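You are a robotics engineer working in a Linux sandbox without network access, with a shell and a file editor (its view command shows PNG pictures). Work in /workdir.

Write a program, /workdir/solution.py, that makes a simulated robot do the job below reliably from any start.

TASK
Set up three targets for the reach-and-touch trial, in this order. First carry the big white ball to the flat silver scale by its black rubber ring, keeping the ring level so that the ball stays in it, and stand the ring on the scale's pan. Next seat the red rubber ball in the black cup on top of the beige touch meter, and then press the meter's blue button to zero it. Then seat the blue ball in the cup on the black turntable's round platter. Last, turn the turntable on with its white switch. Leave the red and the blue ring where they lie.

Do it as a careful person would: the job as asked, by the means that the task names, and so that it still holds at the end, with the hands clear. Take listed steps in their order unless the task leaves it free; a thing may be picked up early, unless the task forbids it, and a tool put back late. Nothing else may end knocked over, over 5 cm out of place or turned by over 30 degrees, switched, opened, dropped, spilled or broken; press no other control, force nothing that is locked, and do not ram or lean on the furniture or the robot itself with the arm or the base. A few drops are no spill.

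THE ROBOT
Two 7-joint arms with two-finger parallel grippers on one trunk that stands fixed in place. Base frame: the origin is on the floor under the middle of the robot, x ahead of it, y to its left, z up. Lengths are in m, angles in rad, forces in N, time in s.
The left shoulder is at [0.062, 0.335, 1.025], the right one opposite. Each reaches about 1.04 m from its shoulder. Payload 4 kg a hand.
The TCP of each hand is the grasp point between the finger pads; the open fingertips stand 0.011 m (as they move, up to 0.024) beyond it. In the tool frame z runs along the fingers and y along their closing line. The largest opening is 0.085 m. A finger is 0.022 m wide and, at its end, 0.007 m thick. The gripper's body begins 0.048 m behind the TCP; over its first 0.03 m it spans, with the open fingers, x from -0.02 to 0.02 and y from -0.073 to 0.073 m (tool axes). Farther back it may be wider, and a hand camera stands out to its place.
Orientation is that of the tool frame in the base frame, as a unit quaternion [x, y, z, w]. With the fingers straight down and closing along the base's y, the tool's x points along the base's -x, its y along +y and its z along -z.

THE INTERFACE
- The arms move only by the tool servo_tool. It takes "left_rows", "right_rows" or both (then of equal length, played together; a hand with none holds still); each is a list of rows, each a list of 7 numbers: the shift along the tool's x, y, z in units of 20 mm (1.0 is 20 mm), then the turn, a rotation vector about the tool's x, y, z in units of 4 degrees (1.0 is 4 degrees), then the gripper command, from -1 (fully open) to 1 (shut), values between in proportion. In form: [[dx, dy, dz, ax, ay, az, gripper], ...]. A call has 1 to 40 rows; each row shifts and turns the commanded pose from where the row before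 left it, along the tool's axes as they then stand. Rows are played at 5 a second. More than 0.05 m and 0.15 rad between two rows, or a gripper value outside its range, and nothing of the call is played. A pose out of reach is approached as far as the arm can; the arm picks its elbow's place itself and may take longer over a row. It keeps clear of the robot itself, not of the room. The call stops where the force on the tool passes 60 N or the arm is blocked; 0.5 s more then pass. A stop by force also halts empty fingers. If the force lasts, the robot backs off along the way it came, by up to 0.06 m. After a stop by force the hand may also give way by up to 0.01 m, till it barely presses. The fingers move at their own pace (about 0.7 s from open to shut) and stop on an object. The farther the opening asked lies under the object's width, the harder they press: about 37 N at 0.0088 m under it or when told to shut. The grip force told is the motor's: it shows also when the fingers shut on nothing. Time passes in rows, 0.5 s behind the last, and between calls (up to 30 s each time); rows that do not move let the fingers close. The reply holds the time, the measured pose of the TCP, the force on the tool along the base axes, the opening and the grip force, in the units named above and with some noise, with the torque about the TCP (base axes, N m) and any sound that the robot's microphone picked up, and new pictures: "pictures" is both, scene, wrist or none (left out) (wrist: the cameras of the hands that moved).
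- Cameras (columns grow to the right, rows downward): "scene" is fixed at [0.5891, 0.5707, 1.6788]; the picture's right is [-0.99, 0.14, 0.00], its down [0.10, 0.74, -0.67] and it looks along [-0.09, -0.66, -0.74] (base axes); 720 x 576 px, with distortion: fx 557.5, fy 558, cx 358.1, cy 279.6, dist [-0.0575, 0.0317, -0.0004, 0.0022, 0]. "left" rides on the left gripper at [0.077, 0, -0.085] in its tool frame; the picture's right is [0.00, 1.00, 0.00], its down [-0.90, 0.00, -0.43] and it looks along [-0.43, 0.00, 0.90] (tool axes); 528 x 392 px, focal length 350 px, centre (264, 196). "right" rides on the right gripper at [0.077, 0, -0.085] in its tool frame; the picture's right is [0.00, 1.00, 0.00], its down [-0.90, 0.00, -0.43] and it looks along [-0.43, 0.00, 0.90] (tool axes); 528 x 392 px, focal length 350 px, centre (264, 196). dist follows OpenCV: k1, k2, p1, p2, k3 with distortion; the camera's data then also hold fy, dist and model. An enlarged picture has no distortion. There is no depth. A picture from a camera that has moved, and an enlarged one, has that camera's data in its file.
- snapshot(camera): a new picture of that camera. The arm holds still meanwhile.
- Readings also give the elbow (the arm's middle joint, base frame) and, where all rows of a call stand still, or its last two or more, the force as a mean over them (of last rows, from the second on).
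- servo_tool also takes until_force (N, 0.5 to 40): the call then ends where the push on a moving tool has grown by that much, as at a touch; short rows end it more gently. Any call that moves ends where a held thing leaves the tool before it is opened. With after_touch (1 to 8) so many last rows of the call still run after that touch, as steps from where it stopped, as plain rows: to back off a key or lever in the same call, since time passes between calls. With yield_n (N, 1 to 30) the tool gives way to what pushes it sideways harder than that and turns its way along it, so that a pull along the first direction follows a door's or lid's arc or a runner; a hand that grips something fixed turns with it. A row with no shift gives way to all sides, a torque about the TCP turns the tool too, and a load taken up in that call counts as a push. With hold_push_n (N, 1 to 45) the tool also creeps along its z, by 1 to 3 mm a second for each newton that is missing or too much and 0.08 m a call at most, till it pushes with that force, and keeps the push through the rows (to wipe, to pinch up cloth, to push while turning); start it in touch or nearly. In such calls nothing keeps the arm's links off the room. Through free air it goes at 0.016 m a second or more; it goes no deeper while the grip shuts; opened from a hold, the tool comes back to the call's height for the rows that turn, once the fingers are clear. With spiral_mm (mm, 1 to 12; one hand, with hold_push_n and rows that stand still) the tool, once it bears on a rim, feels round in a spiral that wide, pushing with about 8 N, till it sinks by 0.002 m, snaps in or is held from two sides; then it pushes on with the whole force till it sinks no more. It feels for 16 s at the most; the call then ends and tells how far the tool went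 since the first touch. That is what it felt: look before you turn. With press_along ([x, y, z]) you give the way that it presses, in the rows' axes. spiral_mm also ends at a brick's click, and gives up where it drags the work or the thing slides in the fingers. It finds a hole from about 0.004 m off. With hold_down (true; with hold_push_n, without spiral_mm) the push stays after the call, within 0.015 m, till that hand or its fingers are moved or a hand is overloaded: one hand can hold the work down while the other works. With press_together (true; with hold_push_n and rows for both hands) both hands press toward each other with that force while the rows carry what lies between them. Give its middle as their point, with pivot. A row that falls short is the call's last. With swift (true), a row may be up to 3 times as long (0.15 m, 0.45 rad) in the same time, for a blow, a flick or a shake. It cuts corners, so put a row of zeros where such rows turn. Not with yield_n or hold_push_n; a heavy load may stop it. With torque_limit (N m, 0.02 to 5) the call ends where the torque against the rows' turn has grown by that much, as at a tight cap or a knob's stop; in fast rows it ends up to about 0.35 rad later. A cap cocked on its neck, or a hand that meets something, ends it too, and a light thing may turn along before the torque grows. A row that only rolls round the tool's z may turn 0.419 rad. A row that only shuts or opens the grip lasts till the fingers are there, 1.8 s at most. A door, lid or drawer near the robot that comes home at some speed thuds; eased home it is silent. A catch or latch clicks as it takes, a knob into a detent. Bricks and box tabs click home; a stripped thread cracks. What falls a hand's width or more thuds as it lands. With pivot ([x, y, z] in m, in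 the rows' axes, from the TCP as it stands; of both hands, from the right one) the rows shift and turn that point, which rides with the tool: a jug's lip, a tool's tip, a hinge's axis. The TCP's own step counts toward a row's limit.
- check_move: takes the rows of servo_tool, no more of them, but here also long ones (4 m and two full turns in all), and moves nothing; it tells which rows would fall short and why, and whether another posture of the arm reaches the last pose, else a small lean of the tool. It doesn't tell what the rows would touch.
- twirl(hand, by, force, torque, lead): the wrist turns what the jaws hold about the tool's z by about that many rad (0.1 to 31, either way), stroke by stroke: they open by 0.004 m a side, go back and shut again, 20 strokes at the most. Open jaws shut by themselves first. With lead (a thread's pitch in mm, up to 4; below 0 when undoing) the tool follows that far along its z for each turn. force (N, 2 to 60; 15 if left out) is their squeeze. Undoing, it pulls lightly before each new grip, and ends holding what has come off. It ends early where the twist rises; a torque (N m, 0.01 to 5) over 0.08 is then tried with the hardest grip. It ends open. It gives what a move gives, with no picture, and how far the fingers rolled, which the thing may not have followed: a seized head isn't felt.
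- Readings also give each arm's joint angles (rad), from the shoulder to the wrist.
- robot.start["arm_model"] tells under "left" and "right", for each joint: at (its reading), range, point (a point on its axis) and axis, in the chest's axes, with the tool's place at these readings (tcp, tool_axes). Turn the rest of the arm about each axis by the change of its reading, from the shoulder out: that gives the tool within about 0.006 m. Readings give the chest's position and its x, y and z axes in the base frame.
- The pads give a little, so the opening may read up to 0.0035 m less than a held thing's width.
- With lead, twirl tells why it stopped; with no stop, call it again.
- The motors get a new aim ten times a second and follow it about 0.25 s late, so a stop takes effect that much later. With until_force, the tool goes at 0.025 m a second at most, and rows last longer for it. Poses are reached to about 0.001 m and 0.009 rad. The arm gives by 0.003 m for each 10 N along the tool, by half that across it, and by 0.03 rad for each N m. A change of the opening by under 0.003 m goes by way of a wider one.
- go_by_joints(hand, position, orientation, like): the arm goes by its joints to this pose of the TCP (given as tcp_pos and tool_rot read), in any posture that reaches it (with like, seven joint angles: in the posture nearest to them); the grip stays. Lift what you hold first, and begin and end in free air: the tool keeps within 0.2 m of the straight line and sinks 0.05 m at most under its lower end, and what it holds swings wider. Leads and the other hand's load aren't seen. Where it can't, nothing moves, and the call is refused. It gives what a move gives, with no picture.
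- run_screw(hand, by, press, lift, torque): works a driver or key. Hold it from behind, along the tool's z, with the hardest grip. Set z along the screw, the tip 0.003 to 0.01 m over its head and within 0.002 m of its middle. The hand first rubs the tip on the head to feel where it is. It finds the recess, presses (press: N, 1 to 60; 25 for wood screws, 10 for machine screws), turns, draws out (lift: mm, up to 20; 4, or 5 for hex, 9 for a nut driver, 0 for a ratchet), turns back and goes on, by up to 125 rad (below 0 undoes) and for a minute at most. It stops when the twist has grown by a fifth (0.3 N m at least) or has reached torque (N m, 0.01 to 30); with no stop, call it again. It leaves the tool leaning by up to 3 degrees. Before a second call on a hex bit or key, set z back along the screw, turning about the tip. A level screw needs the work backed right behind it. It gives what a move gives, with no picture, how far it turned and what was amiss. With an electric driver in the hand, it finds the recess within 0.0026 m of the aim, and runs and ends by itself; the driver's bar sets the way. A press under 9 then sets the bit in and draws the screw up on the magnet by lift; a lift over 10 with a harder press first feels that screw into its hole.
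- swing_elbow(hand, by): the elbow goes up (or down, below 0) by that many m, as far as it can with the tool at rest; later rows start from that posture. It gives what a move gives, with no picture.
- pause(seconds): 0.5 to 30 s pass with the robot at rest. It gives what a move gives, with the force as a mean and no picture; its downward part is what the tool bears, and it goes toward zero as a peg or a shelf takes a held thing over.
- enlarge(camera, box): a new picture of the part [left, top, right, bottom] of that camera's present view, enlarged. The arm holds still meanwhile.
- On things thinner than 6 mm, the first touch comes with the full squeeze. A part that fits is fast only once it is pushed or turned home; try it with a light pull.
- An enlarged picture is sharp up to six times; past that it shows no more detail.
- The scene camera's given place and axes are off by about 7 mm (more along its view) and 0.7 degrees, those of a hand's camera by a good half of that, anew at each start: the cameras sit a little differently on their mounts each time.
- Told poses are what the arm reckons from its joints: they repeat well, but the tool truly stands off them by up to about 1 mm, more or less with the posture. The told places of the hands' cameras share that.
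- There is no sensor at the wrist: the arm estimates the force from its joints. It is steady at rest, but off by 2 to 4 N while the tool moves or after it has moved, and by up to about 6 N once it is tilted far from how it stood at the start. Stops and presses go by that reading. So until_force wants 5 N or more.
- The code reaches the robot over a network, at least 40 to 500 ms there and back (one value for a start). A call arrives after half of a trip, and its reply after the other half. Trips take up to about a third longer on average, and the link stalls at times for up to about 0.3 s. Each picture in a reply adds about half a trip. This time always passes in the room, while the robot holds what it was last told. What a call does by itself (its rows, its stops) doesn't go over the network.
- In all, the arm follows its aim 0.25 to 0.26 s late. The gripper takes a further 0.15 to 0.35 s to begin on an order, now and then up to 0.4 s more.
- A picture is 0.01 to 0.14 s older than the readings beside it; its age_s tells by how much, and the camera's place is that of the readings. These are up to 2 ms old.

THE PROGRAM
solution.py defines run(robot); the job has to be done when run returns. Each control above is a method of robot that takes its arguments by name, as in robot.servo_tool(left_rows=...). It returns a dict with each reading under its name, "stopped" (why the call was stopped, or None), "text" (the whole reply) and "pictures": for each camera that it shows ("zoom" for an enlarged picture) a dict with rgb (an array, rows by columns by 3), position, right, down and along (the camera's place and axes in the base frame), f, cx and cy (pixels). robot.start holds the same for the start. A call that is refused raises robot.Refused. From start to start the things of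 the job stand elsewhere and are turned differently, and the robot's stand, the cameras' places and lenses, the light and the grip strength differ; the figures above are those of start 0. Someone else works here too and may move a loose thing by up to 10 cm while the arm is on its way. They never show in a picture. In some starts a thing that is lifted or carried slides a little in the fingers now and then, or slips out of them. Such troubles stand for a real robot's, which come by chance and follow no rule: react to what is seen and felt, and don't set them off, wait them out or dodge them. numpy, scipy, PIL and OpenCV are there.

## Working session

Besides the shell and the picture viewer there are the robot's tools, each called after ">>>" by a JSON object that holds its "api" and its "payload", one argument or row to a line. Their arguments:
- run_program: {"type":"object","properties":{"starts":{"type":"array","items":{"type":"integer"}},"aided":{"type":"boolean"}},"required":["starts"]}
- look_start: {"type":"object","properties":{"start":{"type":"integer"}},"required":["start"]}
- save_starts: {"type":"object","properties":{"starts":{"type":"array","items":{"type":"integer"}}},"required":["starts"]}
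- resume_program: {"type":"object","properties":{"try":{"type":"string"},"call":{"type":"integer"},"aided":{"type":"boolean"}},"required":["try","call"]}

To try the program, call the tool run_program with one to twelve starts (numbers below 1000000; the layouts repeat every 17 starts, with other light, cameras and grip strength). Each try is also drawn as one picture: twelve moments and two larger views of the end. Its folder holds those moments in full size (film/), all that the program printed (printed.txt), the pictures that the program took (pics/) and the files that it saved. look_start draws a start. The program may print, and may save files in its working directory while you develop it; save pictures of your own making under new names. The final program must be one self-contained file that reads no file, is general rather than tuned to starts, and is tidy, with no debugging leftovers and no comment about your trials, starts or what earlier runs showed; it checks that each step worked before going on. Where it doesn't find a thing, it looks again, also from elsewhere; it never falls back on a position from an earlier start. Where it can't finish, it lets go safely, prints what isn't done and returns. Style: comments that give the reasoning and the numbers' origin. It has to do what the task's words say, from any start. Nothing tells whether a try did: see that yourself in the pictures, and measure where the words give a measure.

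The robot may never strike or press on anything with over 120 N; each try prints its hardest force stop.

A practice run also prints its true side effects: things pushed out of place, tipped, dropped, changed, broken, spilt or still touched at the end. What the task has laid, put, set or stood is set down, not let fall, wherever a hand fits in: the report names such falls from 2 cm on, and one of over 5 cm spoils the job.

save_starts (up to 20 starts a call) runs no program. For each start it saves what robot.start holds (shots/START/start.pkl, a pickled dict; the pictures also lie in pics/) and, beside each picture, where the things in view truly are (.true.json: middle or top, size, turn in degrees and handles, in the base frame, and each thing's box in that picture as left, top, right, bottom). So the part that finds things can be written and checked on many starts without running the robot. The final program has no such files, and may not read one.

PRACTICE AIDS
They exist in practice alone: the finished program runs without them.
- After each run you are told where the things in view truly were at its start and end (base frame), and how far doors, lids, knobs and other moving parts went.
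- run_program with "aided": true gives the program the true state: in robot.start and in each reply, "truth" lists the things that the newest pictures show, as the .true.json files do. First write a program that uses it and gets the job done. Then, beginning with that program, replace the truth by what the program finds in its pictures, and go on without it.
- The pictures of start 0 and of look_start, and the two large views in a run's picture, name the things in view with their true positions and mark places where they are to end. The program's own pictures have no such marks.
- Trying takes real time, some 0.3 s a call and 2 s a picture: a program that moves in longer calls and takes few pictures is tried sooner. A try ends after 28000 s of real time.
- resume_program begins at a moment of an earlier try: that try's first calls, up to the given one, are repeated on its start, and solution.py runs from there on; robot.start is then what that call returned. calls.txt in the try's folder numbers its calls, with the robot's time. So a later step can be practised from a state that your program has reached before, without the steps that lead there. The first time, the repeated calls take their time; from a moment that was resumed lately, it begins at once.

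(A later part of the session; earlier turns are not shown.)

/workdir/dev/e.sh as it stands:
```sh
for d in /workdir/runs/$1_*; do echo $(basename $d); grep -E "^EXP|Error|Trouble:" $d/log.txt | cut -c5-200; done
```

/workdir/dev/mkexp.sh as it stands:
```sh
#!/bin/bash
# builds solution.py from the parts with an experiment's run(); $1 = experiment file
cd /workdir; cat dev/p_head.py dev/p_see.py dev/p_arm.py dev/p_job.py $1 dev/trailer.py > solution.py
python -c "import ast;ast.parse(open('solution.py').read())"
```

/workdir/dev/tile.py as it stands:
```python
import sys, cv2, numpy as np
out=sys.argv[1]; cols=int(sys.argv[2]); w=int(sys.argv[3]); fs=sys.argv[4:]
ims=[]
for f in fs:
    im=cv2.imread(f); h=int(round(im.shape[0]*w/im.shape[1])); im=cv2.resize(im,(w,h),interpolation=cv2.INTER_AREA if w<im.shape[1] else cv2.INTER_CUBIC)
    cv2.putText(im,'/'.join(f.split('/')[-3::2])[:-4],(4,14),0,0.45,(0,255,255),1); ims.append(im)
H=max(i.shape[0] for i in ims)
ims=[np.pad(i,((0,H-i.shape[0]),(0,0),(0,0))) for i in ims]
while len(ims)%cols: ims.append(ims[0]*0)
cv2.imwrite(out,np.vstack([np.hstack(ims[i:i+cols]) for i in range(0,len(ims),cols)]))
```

>>> {"api": "run_program", "payload": {
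  "starts": [220,222,138,101],
  "aided": true
}}

```text
start 220: the program ran to its end; ended at 270 s after 172 calls; force stops 0; side effects: none; picture: runs/047_start220/film.png
truly, at the start (base frame, m): rubber ball ring middle [0.71, -0.27, 0.857], turned -90.0 degrees; bench scale pan top [0.488, -0.083, 0.868], turned -90.0 degrees; red ball middle [0.52, -0.23, 0.88], turned -90.0 degrees; touch meter seat top [0.76, -0.02, 0.917], turned -90.0 degrees; zero button middle [0.629, -0.065, 0.909], slid to -0.0 (shut 0.0, open 0.004); blue ball middle [0.48, 0.23, 0.878], turned -90.0 degrees; turntable cup top [0.775, 0.195, 0.914], turned -90.0 degrees; turntable switch middle [0.622, 0.32, 0.905], turned to -25.0 degrees (shut -25.0, open 25.0); rubber ball ring middle [0.48, 0.23, 0.857], turned -90.0 degrees; speed dial middle [0.628, 0.17, 0.91], turned to -50.0 degrees (shut -50.0, open 50.0); touch meter switch middle [0.633, 0.028, 0.91], turned to 25.0 degrees (shut -25.0, open 25.0)
truly, at the end (base frame, m): rubber ball ring middle [0.71, -0.27, 0.857], turned -89.0 degrees; bench scale pan top [0.488, -0.083, 0.868], turned -90.0 degrees; red ball middle [0.52, -0.23, 0.88], turned -90.0 degrees; touch meter seat top [0.76, -0.02, 0.917], turned -90.0 degrees; zero button middle [0.629, -0.065, 0.909], slid to -0.0 (shut 0.0, open 0.004); blue ball middle [0.48, 0.23, 0.878], turned -90.0 degrees; turntable cup top [0.775, 0.195, 0.914], turned -90.0 degrees; turntable switch middle [0.622, 0.32, 0.905], turned to -25.0 degrees (shut -25.0, open 25.0); white ball middle [0.71, -0.27, 0.902], turned -66.0 degrees; rubber ball ring middle [0.52, -0.23, 0.857], turned -90.0 degrees; touch meter cup middle [0.76, -0.02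, 0.92], slid to 0.0 (shut -0.001, open 0.006); bench scale middle [0.47, -0.083, 0.859], turned -90.0 degrees; touch meter switch middle [0.633, 0.028, 0.91], turned to 25.0 degrees (shut -25.0, open 25.0); bench scale tare button middle [0.384, -0.138, 0.869], slid to -0.0 (shut 0.0, open 0.002); touch meter cord middle [0.945, -0.025, 0.859]; rubber ball ring middle [0.48, 0.23, 0.857], turned -90.0 degrees
truly, parts that move: zero button slides from 0 (shut) to 4 (open) mm: -0 at the start, -0 to -0 on the way, -0 at the end; turntable switch turns from -25 (shut) to 25 (open) degrees: -25 at the start, -25 to -25 on the way, -25 at the end; speed dial turns from -50 (shut) to 50 (open) degrees: -50 at the start, -50 to -50 on the way, -50 at the end; touch meter switch turns from -25 (shut) to 25 (open) degrees: 25 at the start, 25 to 25 on the way, 25 at the end; touch meter cup slides from -1 (shut) to 6 (open) mm: 0 at the start, 0 to 0 on the way, 0 at the end; bench scale tare button slides from 0 (shut) to 2 (open) mm: -0 at the start, -0 to -0 on the way, -0 at the end

start 222: the program ran to its end; ended at 297 s after 176 calls; force stops 0; side effects: none; picture: runs/047_start222/film.png
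truly, at the start (base frame, m): rubber ball ring middle [0.71, -0.27, 0.857], turned -90.0 degrees; bench scale pan top [0.488, 0.068, 0.868], turned -90.0 degrees; red ball middle [0.52, -0.23, 0.88], turned -90.0 degrees; touch meter seat top [0.76, -0.02, 0.917], turned -90.0 degrees; zero button middle [0.629, -0.065, 0.909], slid to -0.0 (shut 0.0, open 0.004); blue ball middle [0.48, 0.23, 0.878], turned -90.0 degrees; turntable cup top [0.775, 0.195, 0.914], turned -90.0 degrees; turntable switch middle [0.622, 0.32, 0.905], turned to -25.0 degrees (shut -25.0, open 25.0); rubber ball ring middle [0.48, 0.23, 0.857], turned -90.0 degrees; speed dial middle [0.628, 0.17, 0.91], turned to -50.0 degrees (shut -50.0, open 50.0); bench scale middle [0.47, 0.068, 0.859], turned -90.0 degrees; bench scale tare button middle [0.384, 0.013, 0.869], slid to -0.0 (shut 0.0, open 0.002); touch meter switch middle [0.633, 0.028, 0.91], turned to 25.0 degrees (shut -25.0, open 25.0); rubber ball ring middle [0.52, -0.23, 0.857], turned -90.0 degrees; turntable platter middle [0.775, 0.232, 0.906], turned to 0.0 degrees (shut 0.0, open 360.0)
truly, at the end (base frame, m): rubber ball ring middle [0.71, -0.27, 0.857], turned -91.0 degrees; bench scale pan top [0.488, 0.068, 0.868], turned -90.0 degrees; red ball middle [0.52, -0.23, 0.88], turned -90.0 degrees; touch meter seat top [0.76, -0.02, 0.917], turned -90.0 degrees; zero button middle [0.629, -0.065, 0.909], slid to -0.0 (shut 0.0, open 0.004); blue ball middle [0.48, 0.23, 0.878], turned -90.0 degrees; turntable cup top [0.775, 0.195, 0.914], turned -90.0 degrees; turntable switch middle [0.622, 0.32, 0.905], turned to -25.0 degrees (shut -25.0, open 25.0); white ball middle [0.71, -0.27, 0.902], turned -56.0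 degrees; rubber ball ring middle [0.52, -0.23, 0.857], turned -90.0 degrees; touch meter cup middle [0.76, -0.02, 0.92], slid to 0.0 (shut -0.001, open 0.006); rubber ball ring middle [0.48, 0.23, 0.857], turned -90.0 degrees; touch meter switch middle [0.633, 0.028, 0.91], turned to 25.0 degrees (shut -25.0, open 25.0); speed dial middle [0.628, 0.17, 0.91], turned to -50.0 degrees (shut -50.0, open 50.0); bench scale middle [0.47, 0.068, 0.859], turned -90.0 degrees; bench scale tare button middle [0.384, 0.013, 0.869], slid to -0.0 (shut 0.0, open 0.002)
truly, parts that move: zero button slides from 0 (shut) to 4 (open) mm: -0 at the start, -0 to -0 on the way, -0 at the end; turntable switch turns from -25 (shut) to 25 (open) degrees: -25 at the start, -25 to -25 on the way, -25 at the end; speed dial turns from -50 (shut) to 50 (open) degrees: -50 at the start, -50 to -50 on the way, -50 at the end; bench scale tare button slides from 0 (shut) to 2 (open) mm: -0 at the start, -0 to -0 on the way, -0 at the end; touch meter switch turns from -25 (shut) to 25 (open) degrees: 25 at the start, 25 to 25 on the way, 25 at the end; turntable platter turns from 0 (shut) to 360 (open) degrees: 0 at the start, 0 to 0 on the way, 0 at the end; touch meter cup slides from -1 (shut) to 6 (open) mm: 0 at the start, 0 to 0 on the way, 0 at the end

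start 138: the program ran to its end; ended at 259 s after 177 calls; force stops 0; side effects: none; picture: runs/047_start138/film.png
truly, at the start (base frame, m): rubber ball ring middle [0.66, -0.37, 0.857], turned -90.0 degrees; bench scale pan top [0.438, -0.075, 0.868], turned -90.0 degrees; red ball middle [0.47, -0.33, 0.88], turned -90.0 degrees; touch meter seat top [0.71, -0.12, 0.917], turned -90.0 degrees; zero button middle [0.579, -0.165, 0.909], slid to -0.0 (shut 0.0, open 0.004); blue ball middle [0.43, 0.13, 0.878], turned -90.0 degrees; turntable cup top [0.725, 0.095, 0.914], turned -90.0 degrees; turntable switch middle [0.572, 0.22, 0.905], turned to -25.0 degrees (shut -25.0, open 25.0); rubber ball ring middle [0.43, 0.13, 0.857], turned -90.0 degrees; bench scale tare button middle [0.334, -0.13, 0.869], slid to -0.0 (shut 0.0, open 0.002); speed dial middle [0.578, 0.07, 0.91], turned to -50.0 degrees (shut -50.0, open 50.0); bench scale middle [0.42, -0.075, 0.859], turned -90.0 degrees; rubber ball ring middle [0.47, -0.33, 0.857], turned -90.0 degrees; touch meter switch middle [0.583, -0.072, 0.91], turned to 25.0 degrees (shut -25.0, open 25.0)
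truly, at the end (base frame, m): rubber ball ring middle [0.66, -0.37, 0.857], turned -90.0 degrees; bench scale pan top [0.438, -0.075, 0.868], turned -90.0 degrees; red ball middle [0.47, -0.33, 0.88], turned -90.0 degrees; touch meter seat top [0.71, -0.12, 0.917], turned -90.0 degrees; zero button middle [0.579, -0.165, 0.909], slid to -0.0 (shut 0.0, open 0.004); blue ball middle [0.43, 0.13, 0.878], turned -90.0 degrees; turntable cup top [0.725, 0.095, 0.914], turned -90.0 degrees; turntable switch middle [0.572, 0.22, 0.905], turned to -25.0 degrees (shut -25.0, open 25.0); white ball middle [0.66, -0.37, 0.902], turned -139.0 degrees; rubber ball ring middle [0.47, -0.33, 0.857], turned -90.0 degrees; touch meter cup middle [0.71, -0.12, 0.92], slid to 0.0 (shut -0.001, open 0.006); touch meter switch middle [0.583, -0.072, 0.91], turned to 25.0 degrees (shut -25.0, open 25.0); rubber ball ring middle [0.43, 0.13, 0.857], turned -90.0 degrees; touch meter cord middle [0.895, -0.125, 0.859]; speed dial middle [0.578, 0.07, 0.91], turned to -50.0 degrees (shut -50.0, open 50.0); bench scale middle [0.42, -0.075, 0.859], turned -90.0 degrees
truly, parts that move: zero button slides from 0 (shut) to 4 (open) mm: -0 at the start, -0 to -0 on the way, -0 at the end; turntable switch turns from -25 (shut) to 25 (open) degrees: -25 at the start, -25 to -25 on the way, -25 at the end; bench scale tare button slides from 0 (shut) to 2 (open) mm: -0 at the start, -0 to -0 on the way, -0 at the end; speed dial turns from -50 (shut) to 50 (open) degrees: -50 at the start, -50 to -50 on the way, -50 at the end; touch meter switch turns from -25 (shut) to 25 (open) degrees: 25 at the start, 25 to 25 on the way, 25 at the end; touch meter cup slides from -1 (shut) to 6 (open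) mm: 0 at the start, 0 to 0 on the way, 0 at the end

start 101: the program ran to its end; ended at 240 s after 173 calls; force stops 0; side effects: none; picture: runs/047_start101/film.png
truly, at the start (base frame, m): rubber ball ring middle [0.71, -0.27, 0.857], turned -90.0 degrees; bench scale pan top [0.488, -0.083, 0.868], turned -90.0 degrees; red ball middle [0.52, -0.23, 0.88], turned -90.0 degrees; touch meter seat top [0.76, -0.02, 0.917], turned -90.0 degrees; zero button middle [0.629, -0.065, 0.909], slid to -0.0 (shut 0.0, open 0.004); blue ball middle [0.48, 0.23, 0.878], turned -90.0 degrees; turntable cup top [0.775, 0.195, 0.914], turned -90.0 degrees; turntable switch middle [0.622, 0.32, 0.905], turned to -25.0 degrees (shut -25.0, open 25.0); rubber ball ring middle [0.48, 0.23, 0.857], turned -90.0 degrees; speed dial middle [0.628, 0.17, 0.91], turned to -50.0 degrees (shut -50.0, open 50.0); touch meter switch middle [0.633, 0.028, 0.91], turned to 25.0 degrees (shut -25.0, open 25.0); bench scale middle [0.47, -0.083, 0.859], turned -90.0 degrees
truly, at the end (base frame, m): rubber ball ring middle [0.711, -0.27, 0.857], turned -89.0 degrees; bench scale pan top [0.488, -0.083, 0.868], turned -90.0 degrees; red ball middle [0.52, -0.23, 0.88], turned -90.0 degrees; touch meter seat top [0.76, -0.02, 0.917], turned -90.0 degrees; zero button middle [0.629, -0.065, 0.909], slid to -0.0 (shut 0.0, open 0.004); blue ball middle [0.48, 0.23, 0.878], turned -90.0 degrees; turntable cup top [0.775, 0.195, 0.914], turned -90.0 degrees; turntable switch middle [0.622, 0.32, 0.905], turned to -25.0 degrees (shut -25.0, open 25.0); white ball middle [0.711, -0.27, 0.902], turned -5.0 degrees; rubber ball ring middle [0.52, -0.23, 0.857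], turned -90.0 degrees; touch meter cup middle [0.76, -0.02, 0.92], slid to 0.0 (shut -0.001, open 0.006); bench scale middle [0.47, -0.083, 0.859], turned -90.0 degrees; touch meter switch middle [0.633, 0.028, 0.91], turned to 25.0 degrees (shut -25.0, open 25.0); bench scale tare button middle [0.384, -0.138, 0.869], slid to -0.0 (shut 0.0, open 0.002); touch meter cord middle [0.945, -0.025, 0.859]; rubber ball ring middle [0.48, 0.23, 0.857], turned -90.0 degrees
truly, parts that move: zero button slides from 0 (shut) to 4 (open) mm: -0 at the start, -0 to -0 on the way, -0 at the end; turntable switch turns from -25 (shut) to 25 (open) degrees: -25 at the start, -25 to -25 on the way, -25 at the end; speed dial turns from -50 (shut) to 50 (open) degrees: -50 at the start, -50 to -50 on the way, -50 at the end; touch meter switch turns from -25 (shut) to 25 (open) degrees: 25 at the start, 25 to 25 on the way, 25 at the end; touch meter cup slides from -1 (shut) to 6 (open) mm: 0 at the start, 0 to 0 on the way, 0 at the end; bench scale tare button slides from 0 (shut) to 2 (open) mm: -0 at the start, -0 to -0 on the way, -0 at the end
```

```bash
cd /workdir; dev/e.sh 047
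```

```text
047_start101
level 0.0001
0 (26, 0.006, 0.0024) w73.4 27N ring[-1. 25.] t0 ball[6 4] -> w73.4 27N ring[-1. 25.] t0 ball[5 4] 
1 (26, 0.006, 0.0024) w74.5 26N ring[-2. 24.] t0 ball[4 4] -> w74.5 27N ring[-2. 24.] t0 ball[5 4] 
2 (26, 0.006, 0.0024) w74.5 27N ring[-1. 24.] t0 ball[4 3] -> w74.5 27N ring[-1. 23.] t0 ball[4 3] 
3 (26, 0.006, 0.0024) w64.9 8N ring[-2. 26.] t1 ball[10 7] -> w64.3 7N ring[-2. 26.] t1 ball[10 7] 
4 (26, 0.006, 0.0024) w74.5 26N ring[-1. 23.] t0 ball[4 3] -> w74.5 26N ring[-1. 24.] t0 ball[4 4] 
5 (26, 0.006, 0.0024) w74.8 27N ring[-2. 23.] t0 ball[5 4] -> w74.8 26N ring[-2. 23.] t0 ball[5 4] 
6 (26, 0.006, 0.0024) w74.8 27N ring[-2. 23.] t0 ball[4 4] -> w74.8 26N ring[-2. 23.] t0 ball[4 4] 
7 (26, 0.006, 0.0024) w74.5 27N ring[-1. 23.] t0 ball[4 3] -> w74.5 26N ring[-0. 24.] t0 ball[4 3] 
8 (26, 0.006, 0.0024) w74.5 27N ring[-1. 23.] t0 ball[4 4] -> w74.5 27N ring[-1. 24.] t0 ball[4 4] 
9 (26, 0.006, 0.0024) w74.1 27N ring[-1. 25.] t0 ball[4 4] -> w74.1 26N ring[-1. 24.] t0 ball[5 3] 
10 (26, 0.006, 0.0024) w74.8 27N ring[-2. 24.] t0 ball[4 4] -> w74.8 27N ring[-1. 24.] t0 ball[4 3] 
11 (26, 0.006, 0.0024) w74.5 27N ring[-2. 23.] t0 ball[4 4] -> w74.5 27N ring[-2. 23.] t0 ball[5 4] 
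12 (26, 0.006, 0.0024) w74.5 27N ring[-1. 24.] t0 ball[5 4] -> w74.5 26N ring[-2. 24.] t0 ball[5 4] 
13 (26, 0.006, 0.0024) w74.5 27N ring[-2. 24.] t0 ball[4 4] -> w74.5 26N ring[-2. 23.] t0 ball[5 4] 
047_start138
level -0.0001
0 (26, 0.006, 0.0024) w74.8 38N ring[-1. 24.] t0 ball[4 4] -> w74.8 37N ring[-2. 23.] t0 ball[5 4] 
1 (26, 0.006, 0.0024) w74.4 37N ring[-1. 23.] t0 ball[5 3] -> w74.4 37N ring[-1. 24.] t0 ball[4 4] 
2 (26, 0.006, 0.0024) w74.4 38N ring[-1. 24.] t0 ball[4 4] -> w74.4 37N ring[-0. 24.] t1 ball[4 3] 
3 (26, 0.006, 0.0024) w74.4 38N ring[-1. 24.] t0 ball[5 4] -> w74.4 37N ring[-1. 23.] t0 ball[5 4] 
4 (26, 0.006, 0.0024) w74.4 38N ring[-1. 24.] t0 ball[5 4] -> w74.4 37N ring[-1. 24.] t0 ball[5 4] 
5 (26, 0.006, 0.0024) w74.4 37N ring[-0. 24.] t0 ball[4 4] -> w74.4 37N ring[-0. 25.] t0 ball[4 4] 
6 (26, 0.006, 0.0024) w74.8 37N ring[-1. 24.] t0 ball[4 3] -> w74.4 37N ring[-1. 23.] t0 ball[4 3] 
7 (26, 0.006, 0.0024) w74.8 36N ring[-1. 23.] t0 ball[4 3] -> w74.8 37N ring[-1. 23.] t0 ball[5 4] 
8 (26, 0.006, 0.0024) w74.4 37N ring[-1. 24.] t0 ball[5 4] -> w74.4 37N ring[-1. 23.] t0 ball[5 4] 
9 (26, 0.006, 0.0024) w64.0 8N ring[-1. 25.] t1 ball[9 6] -> w64.8 7N ring[-0. 25.] t1 ball[9 6] 
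10 (26, 0.006, 0.0024) w75.1 38N ring[-1. 23.] t0 ball[4 4] -> w74.8 36N ring[-1. 24.] t0 ball[4 4] 
11 (26, 0.006, 0.0024) w74.8 37N ring[-1. 23.] t0 ball[4 4] -> w74.8 37N ring[-1. 24.] t0 ball[4 4] 
12 (26, 0.006, 0.0024) w74.4 38N ring[-1. 23.] t0 ball[5 4] -> w74.4 37N ring[-1. 23.] t0 ball[5 3] 
13 (26, 0.006, 0.0024) w74.8 37N ring[-1. 24.] t0 ball[4 4] -> w74.8 37N ring[-2. 23.] t0 ball[5 4] 
047_start220
level -0.0
0 (26, 0.006, 0.0024) w74.5 37N ring[-0. 23.] t0 ball[4 3] -> w74.5 37N ring[-1. 24.] t0 ball[4 4] 
1 (26, 0.006, 0.0024) w75.2 37N ring[-2. 23.] t0 ball[4 4] -> w75.2 37N ring[-1. 23.] t0 ball[5 4] 
2 (26, 0.006, 0.0024) w74.5 36N ring[-1. 24.] t0 ball[4 4] -> w74.5 36N ring[-0. 24.] t0 ball[4 3] 
3 (26, 0.006, 0.0024) w74.5 37N ring[-2. 24.] t0 ball[5 4] -> w74.5 37N ring[-2. 24.] t0 ball[6 4] 
4 (26, 0.006, 0.0024) w74.9 37N ring[-2. 23.] t0 ball[5 4] -> w74.9 37N ring[-1. 24.] t0 ball[5 4] 
5 (26, 0.006, 0.0024) w74.5 37N ring[-1. 24.] t0 ball[5 4] -> w74.5 37N ring[-1. 24.] t0 ball[4 3] 
6 (26, 0.006, 0.0024) w74.9 37N ring[-1. 23.] t0 ball[5 4] -> w74.9 37N ring[-0. 24.] t0 ball[4 3] 
7 (26, 0.006, 0.0024) w74.9 37N ring[-2. 23.] t0 ball[5 4] -> w74.9 36N ring[-2. 24.] t0 ball[5 4] 
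8 (26, 0.006, 0.0024) w74.5 37N ring[-1. 24.] t0 ball[4 4] -> w74.5 37N ring[-2. 24.] t0 ball[5 4] 
9 (26, 0.006, 0.0024) w74.5 38N ring[-1. 24.] t0 ball[5 4] -> w74.5 37N ring[-1. 23.] t0 ball[5 4] 
10 (26, 0.006, 0.0024) w74.9 37N ring[-1. 24.] t0 ball[5 4] -> w74.9 37N ring[-2. 24.] t0 ball[5 5] 
11 (26, 0.006, 0.0024) w74.9 36N ring[-1. 24.] t0 ball[4 4] -> w74.5 36N ring[-1. 24.] t0 ball[4 4] 
12 (26, 0.006, 0.0024) w74.9 37N ring[-1. 24.] t0 ball[5 4] -> w74.9 37N ring[-2. 24.] t0 ball[5 4] 
13 (26, 0.006, 0.0024) w74.5 37N ring[-1. 25.] t0 ball[4 4] -> w74.5 37N ring[-1. 25.] t0 ball[4 4] 
047_start222
level -0.0001
0 (26, 0.006, 0.0024) w74.9 33N ring[-1. 24.] t0 ball[4 4] -> w74.5 32N ring[-1. 24.] t1 ball[5 4] 
1 (26, 0.006, 0.0024) w64.0 8N ring[-0. 26.] t1 ball[9 6] -> w64.0 8N ring[-0. 26.] t1 ball[9 6] 
2 (26, 0.006, 0.0024) w74.5 32N ring[-1. 24.] t0 ball[5 4] -> w74.5 32N ring[-1. 25.] t0 ball[4 4] 
3 (26, 0.006, 0.0024) w74.5 34N ring[-1. 23.] t0 ball[5 4] -> w74.5 33N ring[-1. 25.] t0 ball[5 4] 
4 (26, 0.006, 0.0024) w64.0 8N ring[-1. 27.] t1 ball[9 7] -> w64.7 7N ring[-4. 26.] t11 ball[19 4] 
5 (26, 0.006, 0.0024) w74.5 33N ring[-1. 24.] t0 ball[5 4] -> w74.5 32N ring[-1. 25.] t0 ball[5 4] 
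6 (26, 0.006, 0.0024) w64.0 8N ring[-1. 25.] t1 ball[9 7] -> w64.0 8N ring[-0. 25.] t1 ball[9 6] 
7 (26, 0.006, 0.0024) w74.9 33N ring[-0. 24.] t0 ball[4 4] -> w74.1 32N ring[-1. 25.] t1 ball[5 4] 
8 (26, 0.006, 0.0024) w74.5 34N ring[-1. 24.] t0 ball[5 4] -> w74.5 33N ring[-1. 24.] t0 ball[5 4] 
9 (26, 0.006, 0.0024) w74.5 33N ring[-1. 24.] t0 ball[5 4] -> w74.5 33N ring[-0. 24.] t0 ball[4 4] 
10 (26, 0.006, 0.0024) w74.5 34N ring[-1. 24.] t0 ball[4 4] -> w74.5 33N ring[-1. 23.] t0 ball[5 4] 
11 (26, 0.006, 0.0024) w74.9 34N ring[-1. 24.] t0 ball[4 4] -> w74.9 34N ring[-1. 23.] t0 ball[5 4] 
12 (26, 0.006, 0.0024) w74.5 33N ring[-2. 24.] t0 ball[5 4] -> w74.5 33N ring[-2. 24.] t0 ball[5 4] 
13 (26, 0.006, 0.0024) w74.5 33N ring[-0. 24.] t0 ball[4 4] -> w74.5 34N ring[-0. 24.] t0 ball[4 3] 
```

```bash
cd /workdir; python dev/tile.py dev/v.png 3 528 runs/039_start220/pics/108_right.png runs/039_start220/pics/110_right.png runs/039_start220/pics/112_right.png $(ls runs/047_start222/pics/*right.png | sed -n '3p;6p;16p')
```

```text
(no output)
```

View /workdir/dev/v.png

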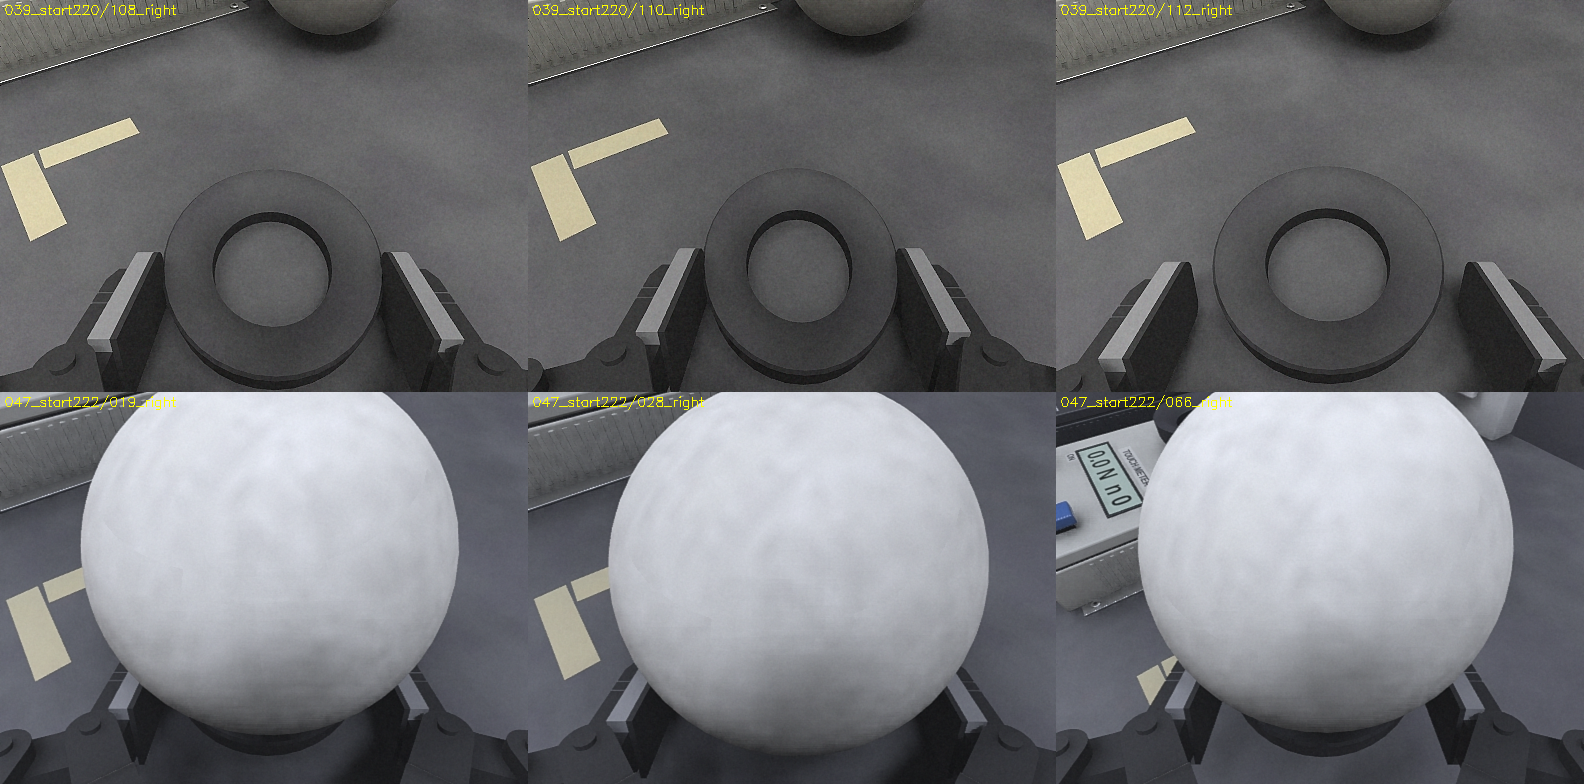

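```bash
cd /workdir; sed 's/ q\[.*//' runs/041_start220/log.txt | cut -c1-200 | tail -32; cat runs/047_start222/pics/028_right.json | head -c 1500; ls runs/047_start222/ 
```

```text
  1 snapshot right
EXP start 0.0756 37.1 [(array([43.7,  0.1,  4.5]), 4, [0.1, 0.1, 0.1]), (array([-1. ,  0. , 22.2]), 0, [0.079, 0.079, 0.014])]
  2 servo r t92.5 p[0.6987, -0.2855, 0.902] w0.0756 g37.9 F[-2.0, 1.8, 1.0]
      truth white ball [ 0.712 -0.266  0.905] -> [ 0.712 -0.266  0.94 ]
  3 snapshot right
EXP up 0.0756 37.9 [(array([44.5, -0.2,  4.5]), 4, [0.1, 0.1, 0.1]), (array([-1.5,  0.4, 22.1]), 0, [0.079, 0.079, 0.014])]
  4 servo r t94.4 p[0.6988, -0.2849, 0.9022] w0.0756 g37.1 F[-1.8, 1.0, 0.4]
      truth white ball [ 0.712 -0.266  0.94 ] -> [ 0.715 -0.261  0.936]
  5 snapshot right
EXP 34 0.0756 37.1 [(array([45. , -0.3,  4.4]), 11, [0.1, 0.1, 0.1]), (array([-0.8, -0.3, 22.4]), 8, [0.079, 0.079, 0.014])]
  6 servo r t96.2 p[0.6991, -0.2853, 0.9019] w0.0756 g37.9 F[-1.5, 0.0, 0.3]
      truth white ball [ 0.715 -0.261  0.937] -> [ 0.718 -0.258  0.932]
  7 snapshot right
EXP 42 0.0756 37.9 [(array([44.6, -0.2,  4.4]), 19, [0.1, 0.1, 0.1]), (array([-0.3, -0.3, 21.9]), 16, [0.079, 0.079, 0.014])]
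  8 servo r t98.0 p[0.6992, -0.2854, 0.9021] w0.0756 g37.0 F[-0.5, 1.8, 0.8]
      truth white ball [ 0.718 -0.258  0.932] -> [ 0.72  -0.255  0.927]
  9 snapshot right
EXP 50 0.0756 37.0 [(array([44.2, -0.6,  4.8]), 27, [0.1, 0.1, 0.1]), (array([-0.5, -0.2, 22. ]), 24, [0.079, 0.079, 0.014])]
  10 servo r t99.9 p[0.6991, -0.2853, 0.9023] w0.0756 g37.3 F[-1.5, 0.9, 0.3]
      truth white ball [ 0.72  -0.255  0.927] -> [ 0.722 -0.252  0.922]
  11 snapshot right
EXP 58 0.0756 37.3 [(array([44.7, -0.1,  4.5]), 35, [0.1, 0.1, 0.1]), (array([-0.8, -0.5, 22.2]), 32, [0.079, 0.079, 0.014])]
  12 servo r t101.8 p[0.699, -0.2852, 0.9026] w0.0669 g8.9 F[-0.1, 1.6, 1.4]
      truth white ball [ 0.722 -0.252  0.922] -> [ 0.758 -0.192  0.9  ]
  13 snapshot right
      truth white ball [ 0.758 -0.192  0.9  ] -> [ 0.786 -0.145  0.9  ]
EXP 66 0.0669 8.9 [(array([149.3,  -9.5,  69.6]), 176, [0.1, 0.1, 0.1]), (array([-1.2, -0.1, 24.2]), 39, [0.079, 0.079, 0.014])]
  14 servo r t103.6 p[0.6983, -0.2845, 0.9028] w0.0654 g7.8 F[0.3, 1.0, 0.1]
      truth white ball [ 0.786 -0.145  0.9  ] -> [ 0.809 -0.15   0.9  ]
  15 snapshot right
EXP 74 0.0654 7.8 [(array([166. ,  14.1,  50.8]), 156, [0.1, 0.1, 0.1]), (array([-0.2, -0.1, 24.7]), 36, [0.079, 0.079, 0.014])]
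{"position": [0.6741, -0.3187, 0.9706], "right": [0.8154, -0.5788, 0.0033], "down": [-0.4502, -0.6378, -0.625], "along": [0.3638, 0.5082, -0.7806], "f": 350.4, "cx": 264.0, "cy": 196.0, "age_s": 0.036}calls.txt
film
film.png
log.txt
pics
printed.txt
solution.py
```

```bash
cd /workdir; sed -i 's/^CASES = .*/CASES = [(26, 0.006, 0.0008, (0.070, 0.062))]/; s/^N = .*/N = 12/' dev/x19.py; dev/mkexp.sh dev/x19.py
```

```text
(no output)
```

>>> {"api": "run_program", "payload": {
  "starts": [220,222,138,101],
  "aided": true
}}

```text
start 220: the program ran to its end; ended at 48 s after 29 calls; force stops 0; side effects: ball ring was dropped, not set down; rubber ball ring was let fall 6 cm into its place; picture: runs/048_start220/film.png
truly, at the start (base frame, m): rubber ball ring middle [0.71, -0.27, 0.857], turned -90.0 degrees; bench scale pan top [0.488, -0.083, 0.868], turned -90.0 degrees; red ball middle [0.52, -0.23, 0.88], turned -90.0 degrees; touch meter seat top [0.76, -0.02, 0.917], turned -90.0 degrees; zero button middle [0.629, -0.065, 0.909], slid to -0.0 (shut 0.0, open 0.004); blue ball middle [0.48, 0.23, 0.878], turned -90.0 degrees; turntable cup top [0.775, 0.195, 0.914], turned -90.0 degrees; turntable switch middle [0.622, 0.32, 0.905], turned to -25.0 degrees (shut -25.0, open 25.0); rubber ball ring middle [0.48, 0.23, 0.857], turned -90.0 degrees; speed dial middle [0.628, 0.17, 0.91], turned to -50.0 degrees (shut -50.0, open 50.0); touch meter switch middle [0.633, 0.028, 0.91], turned to 25.0 degrees (shut -25.0, open 25.0)
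truly, at the end (base frame, m): rubber ball ring middle [0.691, -0.3, 0.857], turned -92.0 degrees; bench scale pan top [0.488, -0.083, 0.868], turned -90.0 degrees; red ball middle [0.52, -0.23, 0.88], turned -90.0 degrees; touch meter seat top [0.76, -0.02, 0.917], turned -90.0 degrees; zero button middle [0.629, -0.065, 0.909], slid to -0.0 (shut 0.0, open 0.004); blue ball middle [0.48, 0.23, 0.878], turned -90.0 degrees; turntable cup top [0.775, 0.195, 0.914], turned -90.0 degrees; turntable switch middle [0.622, 0.32, 0.905], turned to -25.0 degrees (shut -25.0, open 25.0); rubber ball ring middle [0.52, -0.23, 0.857], turned -90.0 degrees; white ball middle [0.913, -0.155, 0.9], turned 178.0 degrees; touch meter cup middle [0.76, -0.02, 0.92], slid to 0.0 (shut -0.001, open 0.006); touch meter switch middle [0.633, 0.028, 0.91], turned to 25.0 degrees (shut -25.0, open 25.0); bench scale middle [0.47, -0.083, 0.859], turned -90.0 degrees; bench scale tare button middle [0.384, -0.138, 0.869], slid to -0.0 (shut 0.0, open 0.002); touch meter cord middle [0.945, -0.025, 0.859]; lens cap middle [0.92, 0.055, 0.902], turned -88.0 degrees
truly, parts that move: zero button slides from 0 (shut) to 4 (open) mm: -0 at the start, -0 to -0 on the way, -0 at the end; turntable switch turns from -25 (shut) to 25 (open) degrees: -25 at the start, -25 to -25 on the way, -25 at the end; speed dial turns from -50 (shut) to 50 (open) degrees: -50 at the start, -50 to -50 on the way, -50 at the end; touch meter switch turns from -25 (shut) to 25 (open) degrees: 25 at the start, 25 to 25 on the way, 25 at the end; touch meter cup slides from -1 (shut) to 6 (open) mm: 0 at the start, 0 to 0 on the way, 0 at the end; bench scale tare button slides from 0 (shut) to 2 (open) mm: -0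 at the start, -0 to -0 on the way, -0 at the end

start 222: the program ran to its end; ended at 226 s after 136 calls; force stops 0; side effects: rubber ball ring was let fall 4 cm into its place; picture: runs/048_start222/film.png
truly, at the start (base frame, m): rubber ball ring middle [0.71, -0.27, 0.857], turned -90.0 degrees; bench scale pan top [0.488, 0.068, 0.868], turned -90.0 degrees; red ball middle [0.52, -0.23, 0.88], turned -90.0 degrees; touch meter seat top [0.76, -0.02, 0.917], turned -90.0 degrees; zero button middle [0.629, -0.065, 0.909], slid to -0.0 (shut 0.0, open 0.004); blue ball middle [0.48, 0.23, 0.878], turned -90.0 degrees; turntable cup top [0.775, 0.195, 0.914], turned -90.0 degrees; turntable switch middle [0.622, 0.32, 0.905], turned to -25.0 degrees (shut -25.0, open 25.0); rubber ball ring middle [0.48, 0.23, 0.857], turned -90.0 degrees; speed dial middle [0.628, 0.17, 0.91], turned to -50.0 degrees (shut -50.0, open 50.0); bench scale middle [0.47, 0.068, 0.859], turned -90.0 degrees; bench scale tare button middle [0.384, 0.013, 0.869], slid to -0.0 (shut 0.0, open 0.002); touch meter switch middle [0.633, 0.028, 0.91], turned to 25.0 degrees (shut -25.0, open 25.0); rubber ball ring middle [0.52, -0.23, 0.857], turned -90.0 degrees; turntable platter middle [0.775, 0.232, 0.906], turned to 0.0 degrees (shut 0.0, open 360.0)
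truly, at the end (base frame, m): rubber ball ring middle [0.697, -0.288, 0.857], turned -97.0 degrees; bench scale pan top [0.488, 0.068, 0.868], turned -90.0 degrees; red ball middle [0.52, -0.23, 0.88], turned -90.0 degrees; touch meter seat top [0.76, -0.02, 0.917], turned -90.0 degrees; zero button middle [0.629, -0.065, 0.909], slid to -0.0 (shut 0.0, open 0.004); blue ball middle [0.48, 0.23, 0.878], turned -90.0 degrees; turntable cup top [0.775, 0.195, 0.914], turned -90.0 degrees; turntable switch middle [0.622, 0.32, 0.905], turned to -25.0 degrees (shut -25.0, open 25.0); white ball middle [0.837, -0.164, 0.9], turned 39.0 degrees; rubber ball ring middle [0.52, -0.23, 0.857], turned -90.0 degrees; touch meter cup middle [0.76, -0.02, 0.92], slid to 0.0 (shut -0.001, open 0.006); rubber ball ring middle [0.48, 0.23, 0.857], turned -90.0 degrees; touch meter switch middle [0.633, 0.028, 0.91], turned to 25.0 degrees (shut -25.0, open 25.0); speed dial middle [0.628, 0.17, 0.91], turned to -50.0 degrees (shut -50.0, open 50.0); bench scale middle [0.47, 0.068, 0.859], turned -90.0 degrees; bench scale tare button middle [0.384, 0.013, 0.869], slid to -0.0 (shut 0.0, open 0.002)
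truly, parts that move: zero button slides from 0 (shut) to 4 (open) mm: -0 at the start, -0 to -0 on the way, -0 at the end; turntable switch turns from -25 (shut) to 25 (open) degrees: -25 at the start, -25 to -25 on the way, -25 at the end; speed dial turns from -50 (shut) to 50 (open) degrees: -50 at the start, -50 to -50 on the way, -50 at the end; bench scale tare button slides from 0 (shut) to 2 (open) mm: -0 at the start, -0 to -0 on the way, -0 at the end; touch meter switch turns from -25 (shut) to 25 (open) degrees: 25 at the start, 25 to 25 on the way, 25 at the end; turntable platter turns from 0 (shut) to 360 (open) degrees: 0 at the start, 0 to 0 on the way, 0 at the end; touch meter cup slides from -1 (shut) to 6 (open) mm: 0 at the start, 0 to 0 on the way, 0 at the end

start 138: the program ran to its end; ended at 167 s after 115 calls; force stops 0; side effects: rubber ball ring was let fall 2 cm into its place; picture: runs/048_start138/film.png
truly, at the start (base frame, m): rubber ball ring middle [0.66, -0.37, 0.857], turned -90.0 degrees; bench scale pan top [0.438, -0.075, 0.868], turned -90.0 degrees; red ball middle [0.47, -0.33, 0.88], turned -90.0 degrees; touch meter seat top [0.71, -0.12, 0.917], turned -90.0 degrees; zero button middle [0.579, -0.165, 0.909], slid to -0.0 (shut 0.0, open 0.004); blue ball middle [0.43, 0.13, 0.878], turned -90.0 degrees; turntable cup top [0.725, 0.095, 0.914], turned -90.0 degrees; turntable switch middle [0.572, 0.22, 0.905], turned to -25.0 degrees (shut -25.0, open 25.0); rubber ball ring middle [0.43, 0.13, 0.857], turned -90.0 degrees; bench scale tare button middle [0.334, -0.13, 0.869], slid to -0.0 (shut 0.0, open 0.002); speed dial middle [0.578, 0.07, 0.91], turned to -50.0 degrees (shut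 -50.0, open 50.0); bench scale middle [0.42, -0.075, 0.859], turned -90.0 degrees; rubber ball ring middle [0.47, -0.33, 0.857], turned -90.0 degrees; touch meter switch middle [0.583, -0.072, 0.91], turned to 25.0 degrees (shut -25.0, open 25.0)
truly, at the end (base frame, m): rubber ball ring middle [0.653, -0.379, 0.857], turned -89.0 degrees; bench scale pan top [0.438, -0.075, 0.868], turned -90.0 degrees; red ball middle [0.47, -0.33, 0.88], turned -90.0 degrees; touch meter seat top [0.71, -0.12, 0.917], turned -90.0 degrees; zero button middle [0.579, -0.165, 0.909], slid to -0.0 (shut 0.0, open 0.004); blue ball middle [0.43, 0.13, 0.878], turned -90.0 degrees; turntable cup top [0.725, 0.095, 0.914], turned -90.0 degrees; turntable switch middle [0.572, 0.22, 0.905], turned to -25.0 degrees (shut -25.0, open 25.0); rubber ball ring middle [0.47, -0.33, 0.857], turned -90.0 degrees; white ball middle [0.832, -0.251, 0.9], turned 38.0 degrees; touch meter cup middle [0.71, -0.12, 0.92], slid to 0.0 (shut -0.001, open 0.006); touch meter switch middle [0.583, -0.072, 0.91], turned to 25.0 degrees (shut -25.0, open 25.0); rubber ball ring middle [0.43, 0.13, 0.857], turned -90.0 degrees; speed dial middle [0.578, 0.07, 0.91], turned to -50.0 degrees (shut -50.0, open 50.0); touch meter cord middle [0.895, -0.125, 0.859]; bench scale middle [0.42, -0.075, 0.859], turned -90.0 degrees
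truly, parts that move: zero button slides from 0 (shut) to 4 (open) mm: -0 at the start, -0 to -0 on the way, -0 at the end; turntable switch turns from -25 (shut) to 25 (open) degrees: -25 at the start, -25 to -25 on the way, -25 at the end; bench scale tare button slides from 0 (shut) to 2 (open) mm: -0 at the start, -0 to -0 on the way, -0 at the end; speed dial turns from -50 (shut) to 50 (open) degrees: -50 at the start, -50 to -50 on the way, -50 at the end; touch meter switch turns from -25 (shut) to 25 (open) degrees: 25 at the start, 25 to 25 on the way, 25 at the end; touch meter cup slides from -1 (shut) to 6 (open) mm: 0 at the start, 0 to 0 on the way, 0 at the end

start 101: the program ran to its end; ended at 122 s after 87 calls; force stops 0; side effects: ball ring was dropped, not set down; rubber ball ring was let fall 6 cm into its place; picture: runs/048_start101/film.png
truly, at the start (base frame, m): rubber ball ring middle [0.71, -0.27, 0.857], turned -90.0 degrees; bench scale pan top [0.488, -0.083, 0.868], turned -90.0 degrees; red ball middle [0.52, -0.23, 0.88], turned -90.0 degrees; touch meter seat top [0.76, -0.02, 0.917], turned -90.0 degrees; zero button middle [0.629, -0.065, 0.909], slid to -0.0 (shut 0.0, open 0.004); blue ball middle [0.48, 0.23, 0.878], turned -90.0 degrees; turntable cup top [0.775, 0.195, 0.914], turned -90.0 degrees; turntable switch middle [0.622, 0.32, 0.905], turned to -25.0 degrees (shut -25.0, open 25.0); rubber ball ring middle [0.48, 0.23, 0.857], turned -90.0 degrees; speed dial middle [0.628, 0.17, 0.91], turned to -50.0 degrees (shut -50.0, open 50.0); touch meter switch middle [0.633, 0.028, 0.91], turned to 25.0 degrees (shut -25.0, open 25.0); bench scale middle [0.47, -0.083, 0.859], turned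 -90.0 degrees
truly, at the end (base frame, m): rubber ball ring middle [0.692, -0.297, 0.857], turned -90.0 degrees; bench scale pan top [0.488, -0.083, 0.868], turned -90.0 degrees; red ball middle [0.52, -0.23, 0.88], turned -90.0 degrees; touch meter seat top [0.76, -0.02, 0.917], turned -90.0 degrees; zero button middle [0.629, -0.065, 0.909], slid to -0.0 (shut 0.0, open 0.004); blue ball middle [0.48, 0.23, 0.878], turned -90.0 degrees; turntable cup top [0.775, 0.195, 0.914], turned -90.0 degrees; turntable switch middle [0.622, 0.32, 0.905], turned to -25.0 degrees (shut -25.0, open 25.0); white ball middle [0.868, -0.157, 0.9], turned 102.0 degrees; rubber ball ring middle [0.52, -0.23, 0.857], turned -90.0 degrees; touch meter cup middle [0.76, -0.02, 0.92], slid to 0.0 (shut -0.001, open 0.006); touch meter switch middle [0.633, 0.028, 0.91], turned to 25.0 degrees (shut -25.0, open 25.0); bench scale middle [0.47, -0.083, 0.859], turned -90.0 degrees; bench scale tare button middle [0.384, -0.138, 0.869], slid to -0.0 (shut 0.0, open 0.002); touch meter cord middle [0.945, -0.025, 0.859]; rubber ball ring middle [0.48, 0.23, 0.857], turned -90.0 degrees
truly, parts that move: zero button slides from 0 (shut) to 4 (open) mm: -0 at the start, -0 to -0 on the way, -0 at the end; turntable switch turns from -25 (shut) to 25 (open) degrees: -25 at the start, -25 to -25 on the way, -25 at the end; speed dial turns from -50 (shut) to 50 (open) degrees: -50 at the start, -50 to -50 on the way, -50 at the end; touch meter switch turns from -25 (shut) to 25 (open) degrees: 25 at the start, 25 to 25 on the way, 25 at the end; touch meter cup slides from -1 (shut) to 6 (open) mm: 0 at the start, 0 to 0 on the way, 0 at the end; bench scale tare button slides from 0 (shut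) to 2 (open) mm: -0 at the start, -0 to -0 on the way, -0 at the end
```

```bash
cd /workdir; dev/e.sh 048
```

```text
048_start101
level 0.0002
0 (26, 0.006, 0.0008) w74.8 27N ring[-0. 23.] t0 ball[4 3] -> w74.8 27N ring[-0. 23.] t0 ball[3 3] 
1 (26, 0.006, 0.0008) w74.8 27N ring[ 1. 23.] t0 ball[2 3] -> w74.8 27N ring[ 0. 22.] t0 ball[4 2] 
2 (26, 0.006, 0.0008) w74.8 27N ring[-0. 22.] t0 ball[3 3] -> w74.8 27N ring[ 0. 23.] t0 ball[3 3] 
3 (26, 0.006, 0.0008) w74.5 27N ring[ 0. 23.] t0 ball[4 3] -> w74.5 27N ring[ 0. 24.] t0 ball[3 2] 
4 (26, 0.006, 0.0008) w74.5 27N ring[-0. 23.] t0 ball[4 3] -> w74.5 26N ring[ 0. 24.] t0 ball[4 3] 
5 (26, 0.006, 0.0008) w74.5 27N ring[ 0. 23.] t0 ball[3 3] -> w74.5 26N ring[ 0. 24.] t0 ball[3 3] 
6 (26, 0.006, 0.0008) w74.5 26N ring[-0. 23.] t0 ball[4 3] -> w62.6 0N ring[-102.    9.] t0 ball[216 -2] LEFT
048_start138
level -0.0001
0 (26, 0.006, 0.0008) w74.8 37N ring[ 0. 23.] t0 ball[3 3] -> w74.8 37N ring[ 1. 23.] t0 ball[4 2] 
1 (26, 0.006, 0.0008) w74.8 37N ring[-0. 23.] t0 ball[4 3] -> w74.8 37N ring[ 0. 24.] t0 ball[4 3] 
2 (26, 0.006, 0.0008) w74.0 38N ring[ 0. 24.] t0 ball[3 3] -> w74.0 37N ring[ 0. 24.] t0 ball[4 3] 
3 (26, 0.006, 0.0008) w74.8 37N ring[ 0. 23.] t0 ball[3 3] -> w74.8 37N ring[ 1. 23.] t0 ball[2 3] 
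4 (26, 0.006, 0.0008) w74.8 38N ring[-0. 23.] t0 ball[4 3] -> w74.8 37N ring[-0. 23.] t0 ball[4 3] 
5 (26, 0.006, 0.0008) w75.1 38N ring[-0. 22.] t0 ball[4 3] -> w75.1 38N ring[-1. 23.] t0 ball[3 3] 
6 (26, 0.006, 0.0008) w74.8 37N ring[-0. 23.] t0 ball[4 3] -> w74.8 37N ring[-0. 24.] t0 ball[4 3] 
7 (26, 0.006, 0.0008) w74.8 37N ring[ 0. 23.] t0 ball[4 3] -> w74.8 37N ring[ 0. 23.] t0 ball[4 3] 
8 (26, 0.006, 0.0008) w74.8 38N ring[ 0. 23.] t0 ball[3 3] -> w61.9 0N ring[-69.  40.] t0 ball[208 -2] LEFT
048_start220
level 0.0001
0 (26, 0.006, 0.0008) w74.9 37N ring[ 0. 23.] t0 ball[4 3] -> w74.9 37N ring[-0. 24.] t0 ball[3 3] 
1 (26, 0.006, 0.0008) w74.9 36N ring[ 0. 23.] t0 ball[3 3] -> w62.3 0N ring[-104.    5.] t0 ball[246 -2] LEFT
048_start222
level -0.0002
0 (26, 0.006, 0.0008) w74.9 33N ring[ 0. 23.] t0 ball[4 3] -> w74.5 32N ring[-0. 24.] t0 ball[4 4] 
1 (26, 0.006, 0.0008) w75.3 34N ring[-1. 22.] t0 ball[4 3] -> w75.3 34N ring[-1. 22.] t0 ball[4 3] 
2 (26, 0.006, 0.0008) w74.9 33N ring[ 0. 23.] t0 ball[4 3] -> w74.9 34N ring[-0. 22.] t0 ball[4 3] 
3 (26, 0.006, 0.0008) w74.9 34N ring[ 1. 24.] t0 ball[3 3] -> w74.9 34N ring[ 0. 23.] t0 ball[4 3] 
4 (26, 0.006, 0.0008) w74.9 33N ring[-0. 23.] t0 ball[4 3] -> w74.9 33N ring[-0. 23.] t0 ball[4 3] 
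5 (26, 0.006, 0.0008) w75.3 34N ring[-1. 22.] t0 ball[5 3] -> w75.3 34N ring[-2. 22.] t0 ball[5 4] 
6 (26, 0.006, 0.0008) w74.1 34N ring[ 1. 25.] t0 ball[3 3] -> w74.1 34N ring[ 0. 24.] t0 ball[4 3] 
7 (26, 0.006, 0.0008) w74.9 34N ring[-0. 22.] t0 ball[4 3] -> w74.9 34N ring[ 0. 23.] t0 ball[4 3] 
8 (26, 0.006, 0.0008) w74.9 34N ring[ 0. 23.] t0 ball[3 3] -> w74.9 34N ring[ 0. 22.] t0 ball[4 3] 
9 (26, 0.006, 0.0008) w74.9 33N ring[ 0. 23.] t0 ball[4 3] -> w74.9 34N ring[-0. 23.] t0 ball[4 3] 
10 (26, 0.006, 0.0008) w74.9 34N ring[ 0. 23.] t0 ball[4 3] -> w61.6 0N ring[-89.  37.] t0 ball[182 -2] LEFT
```

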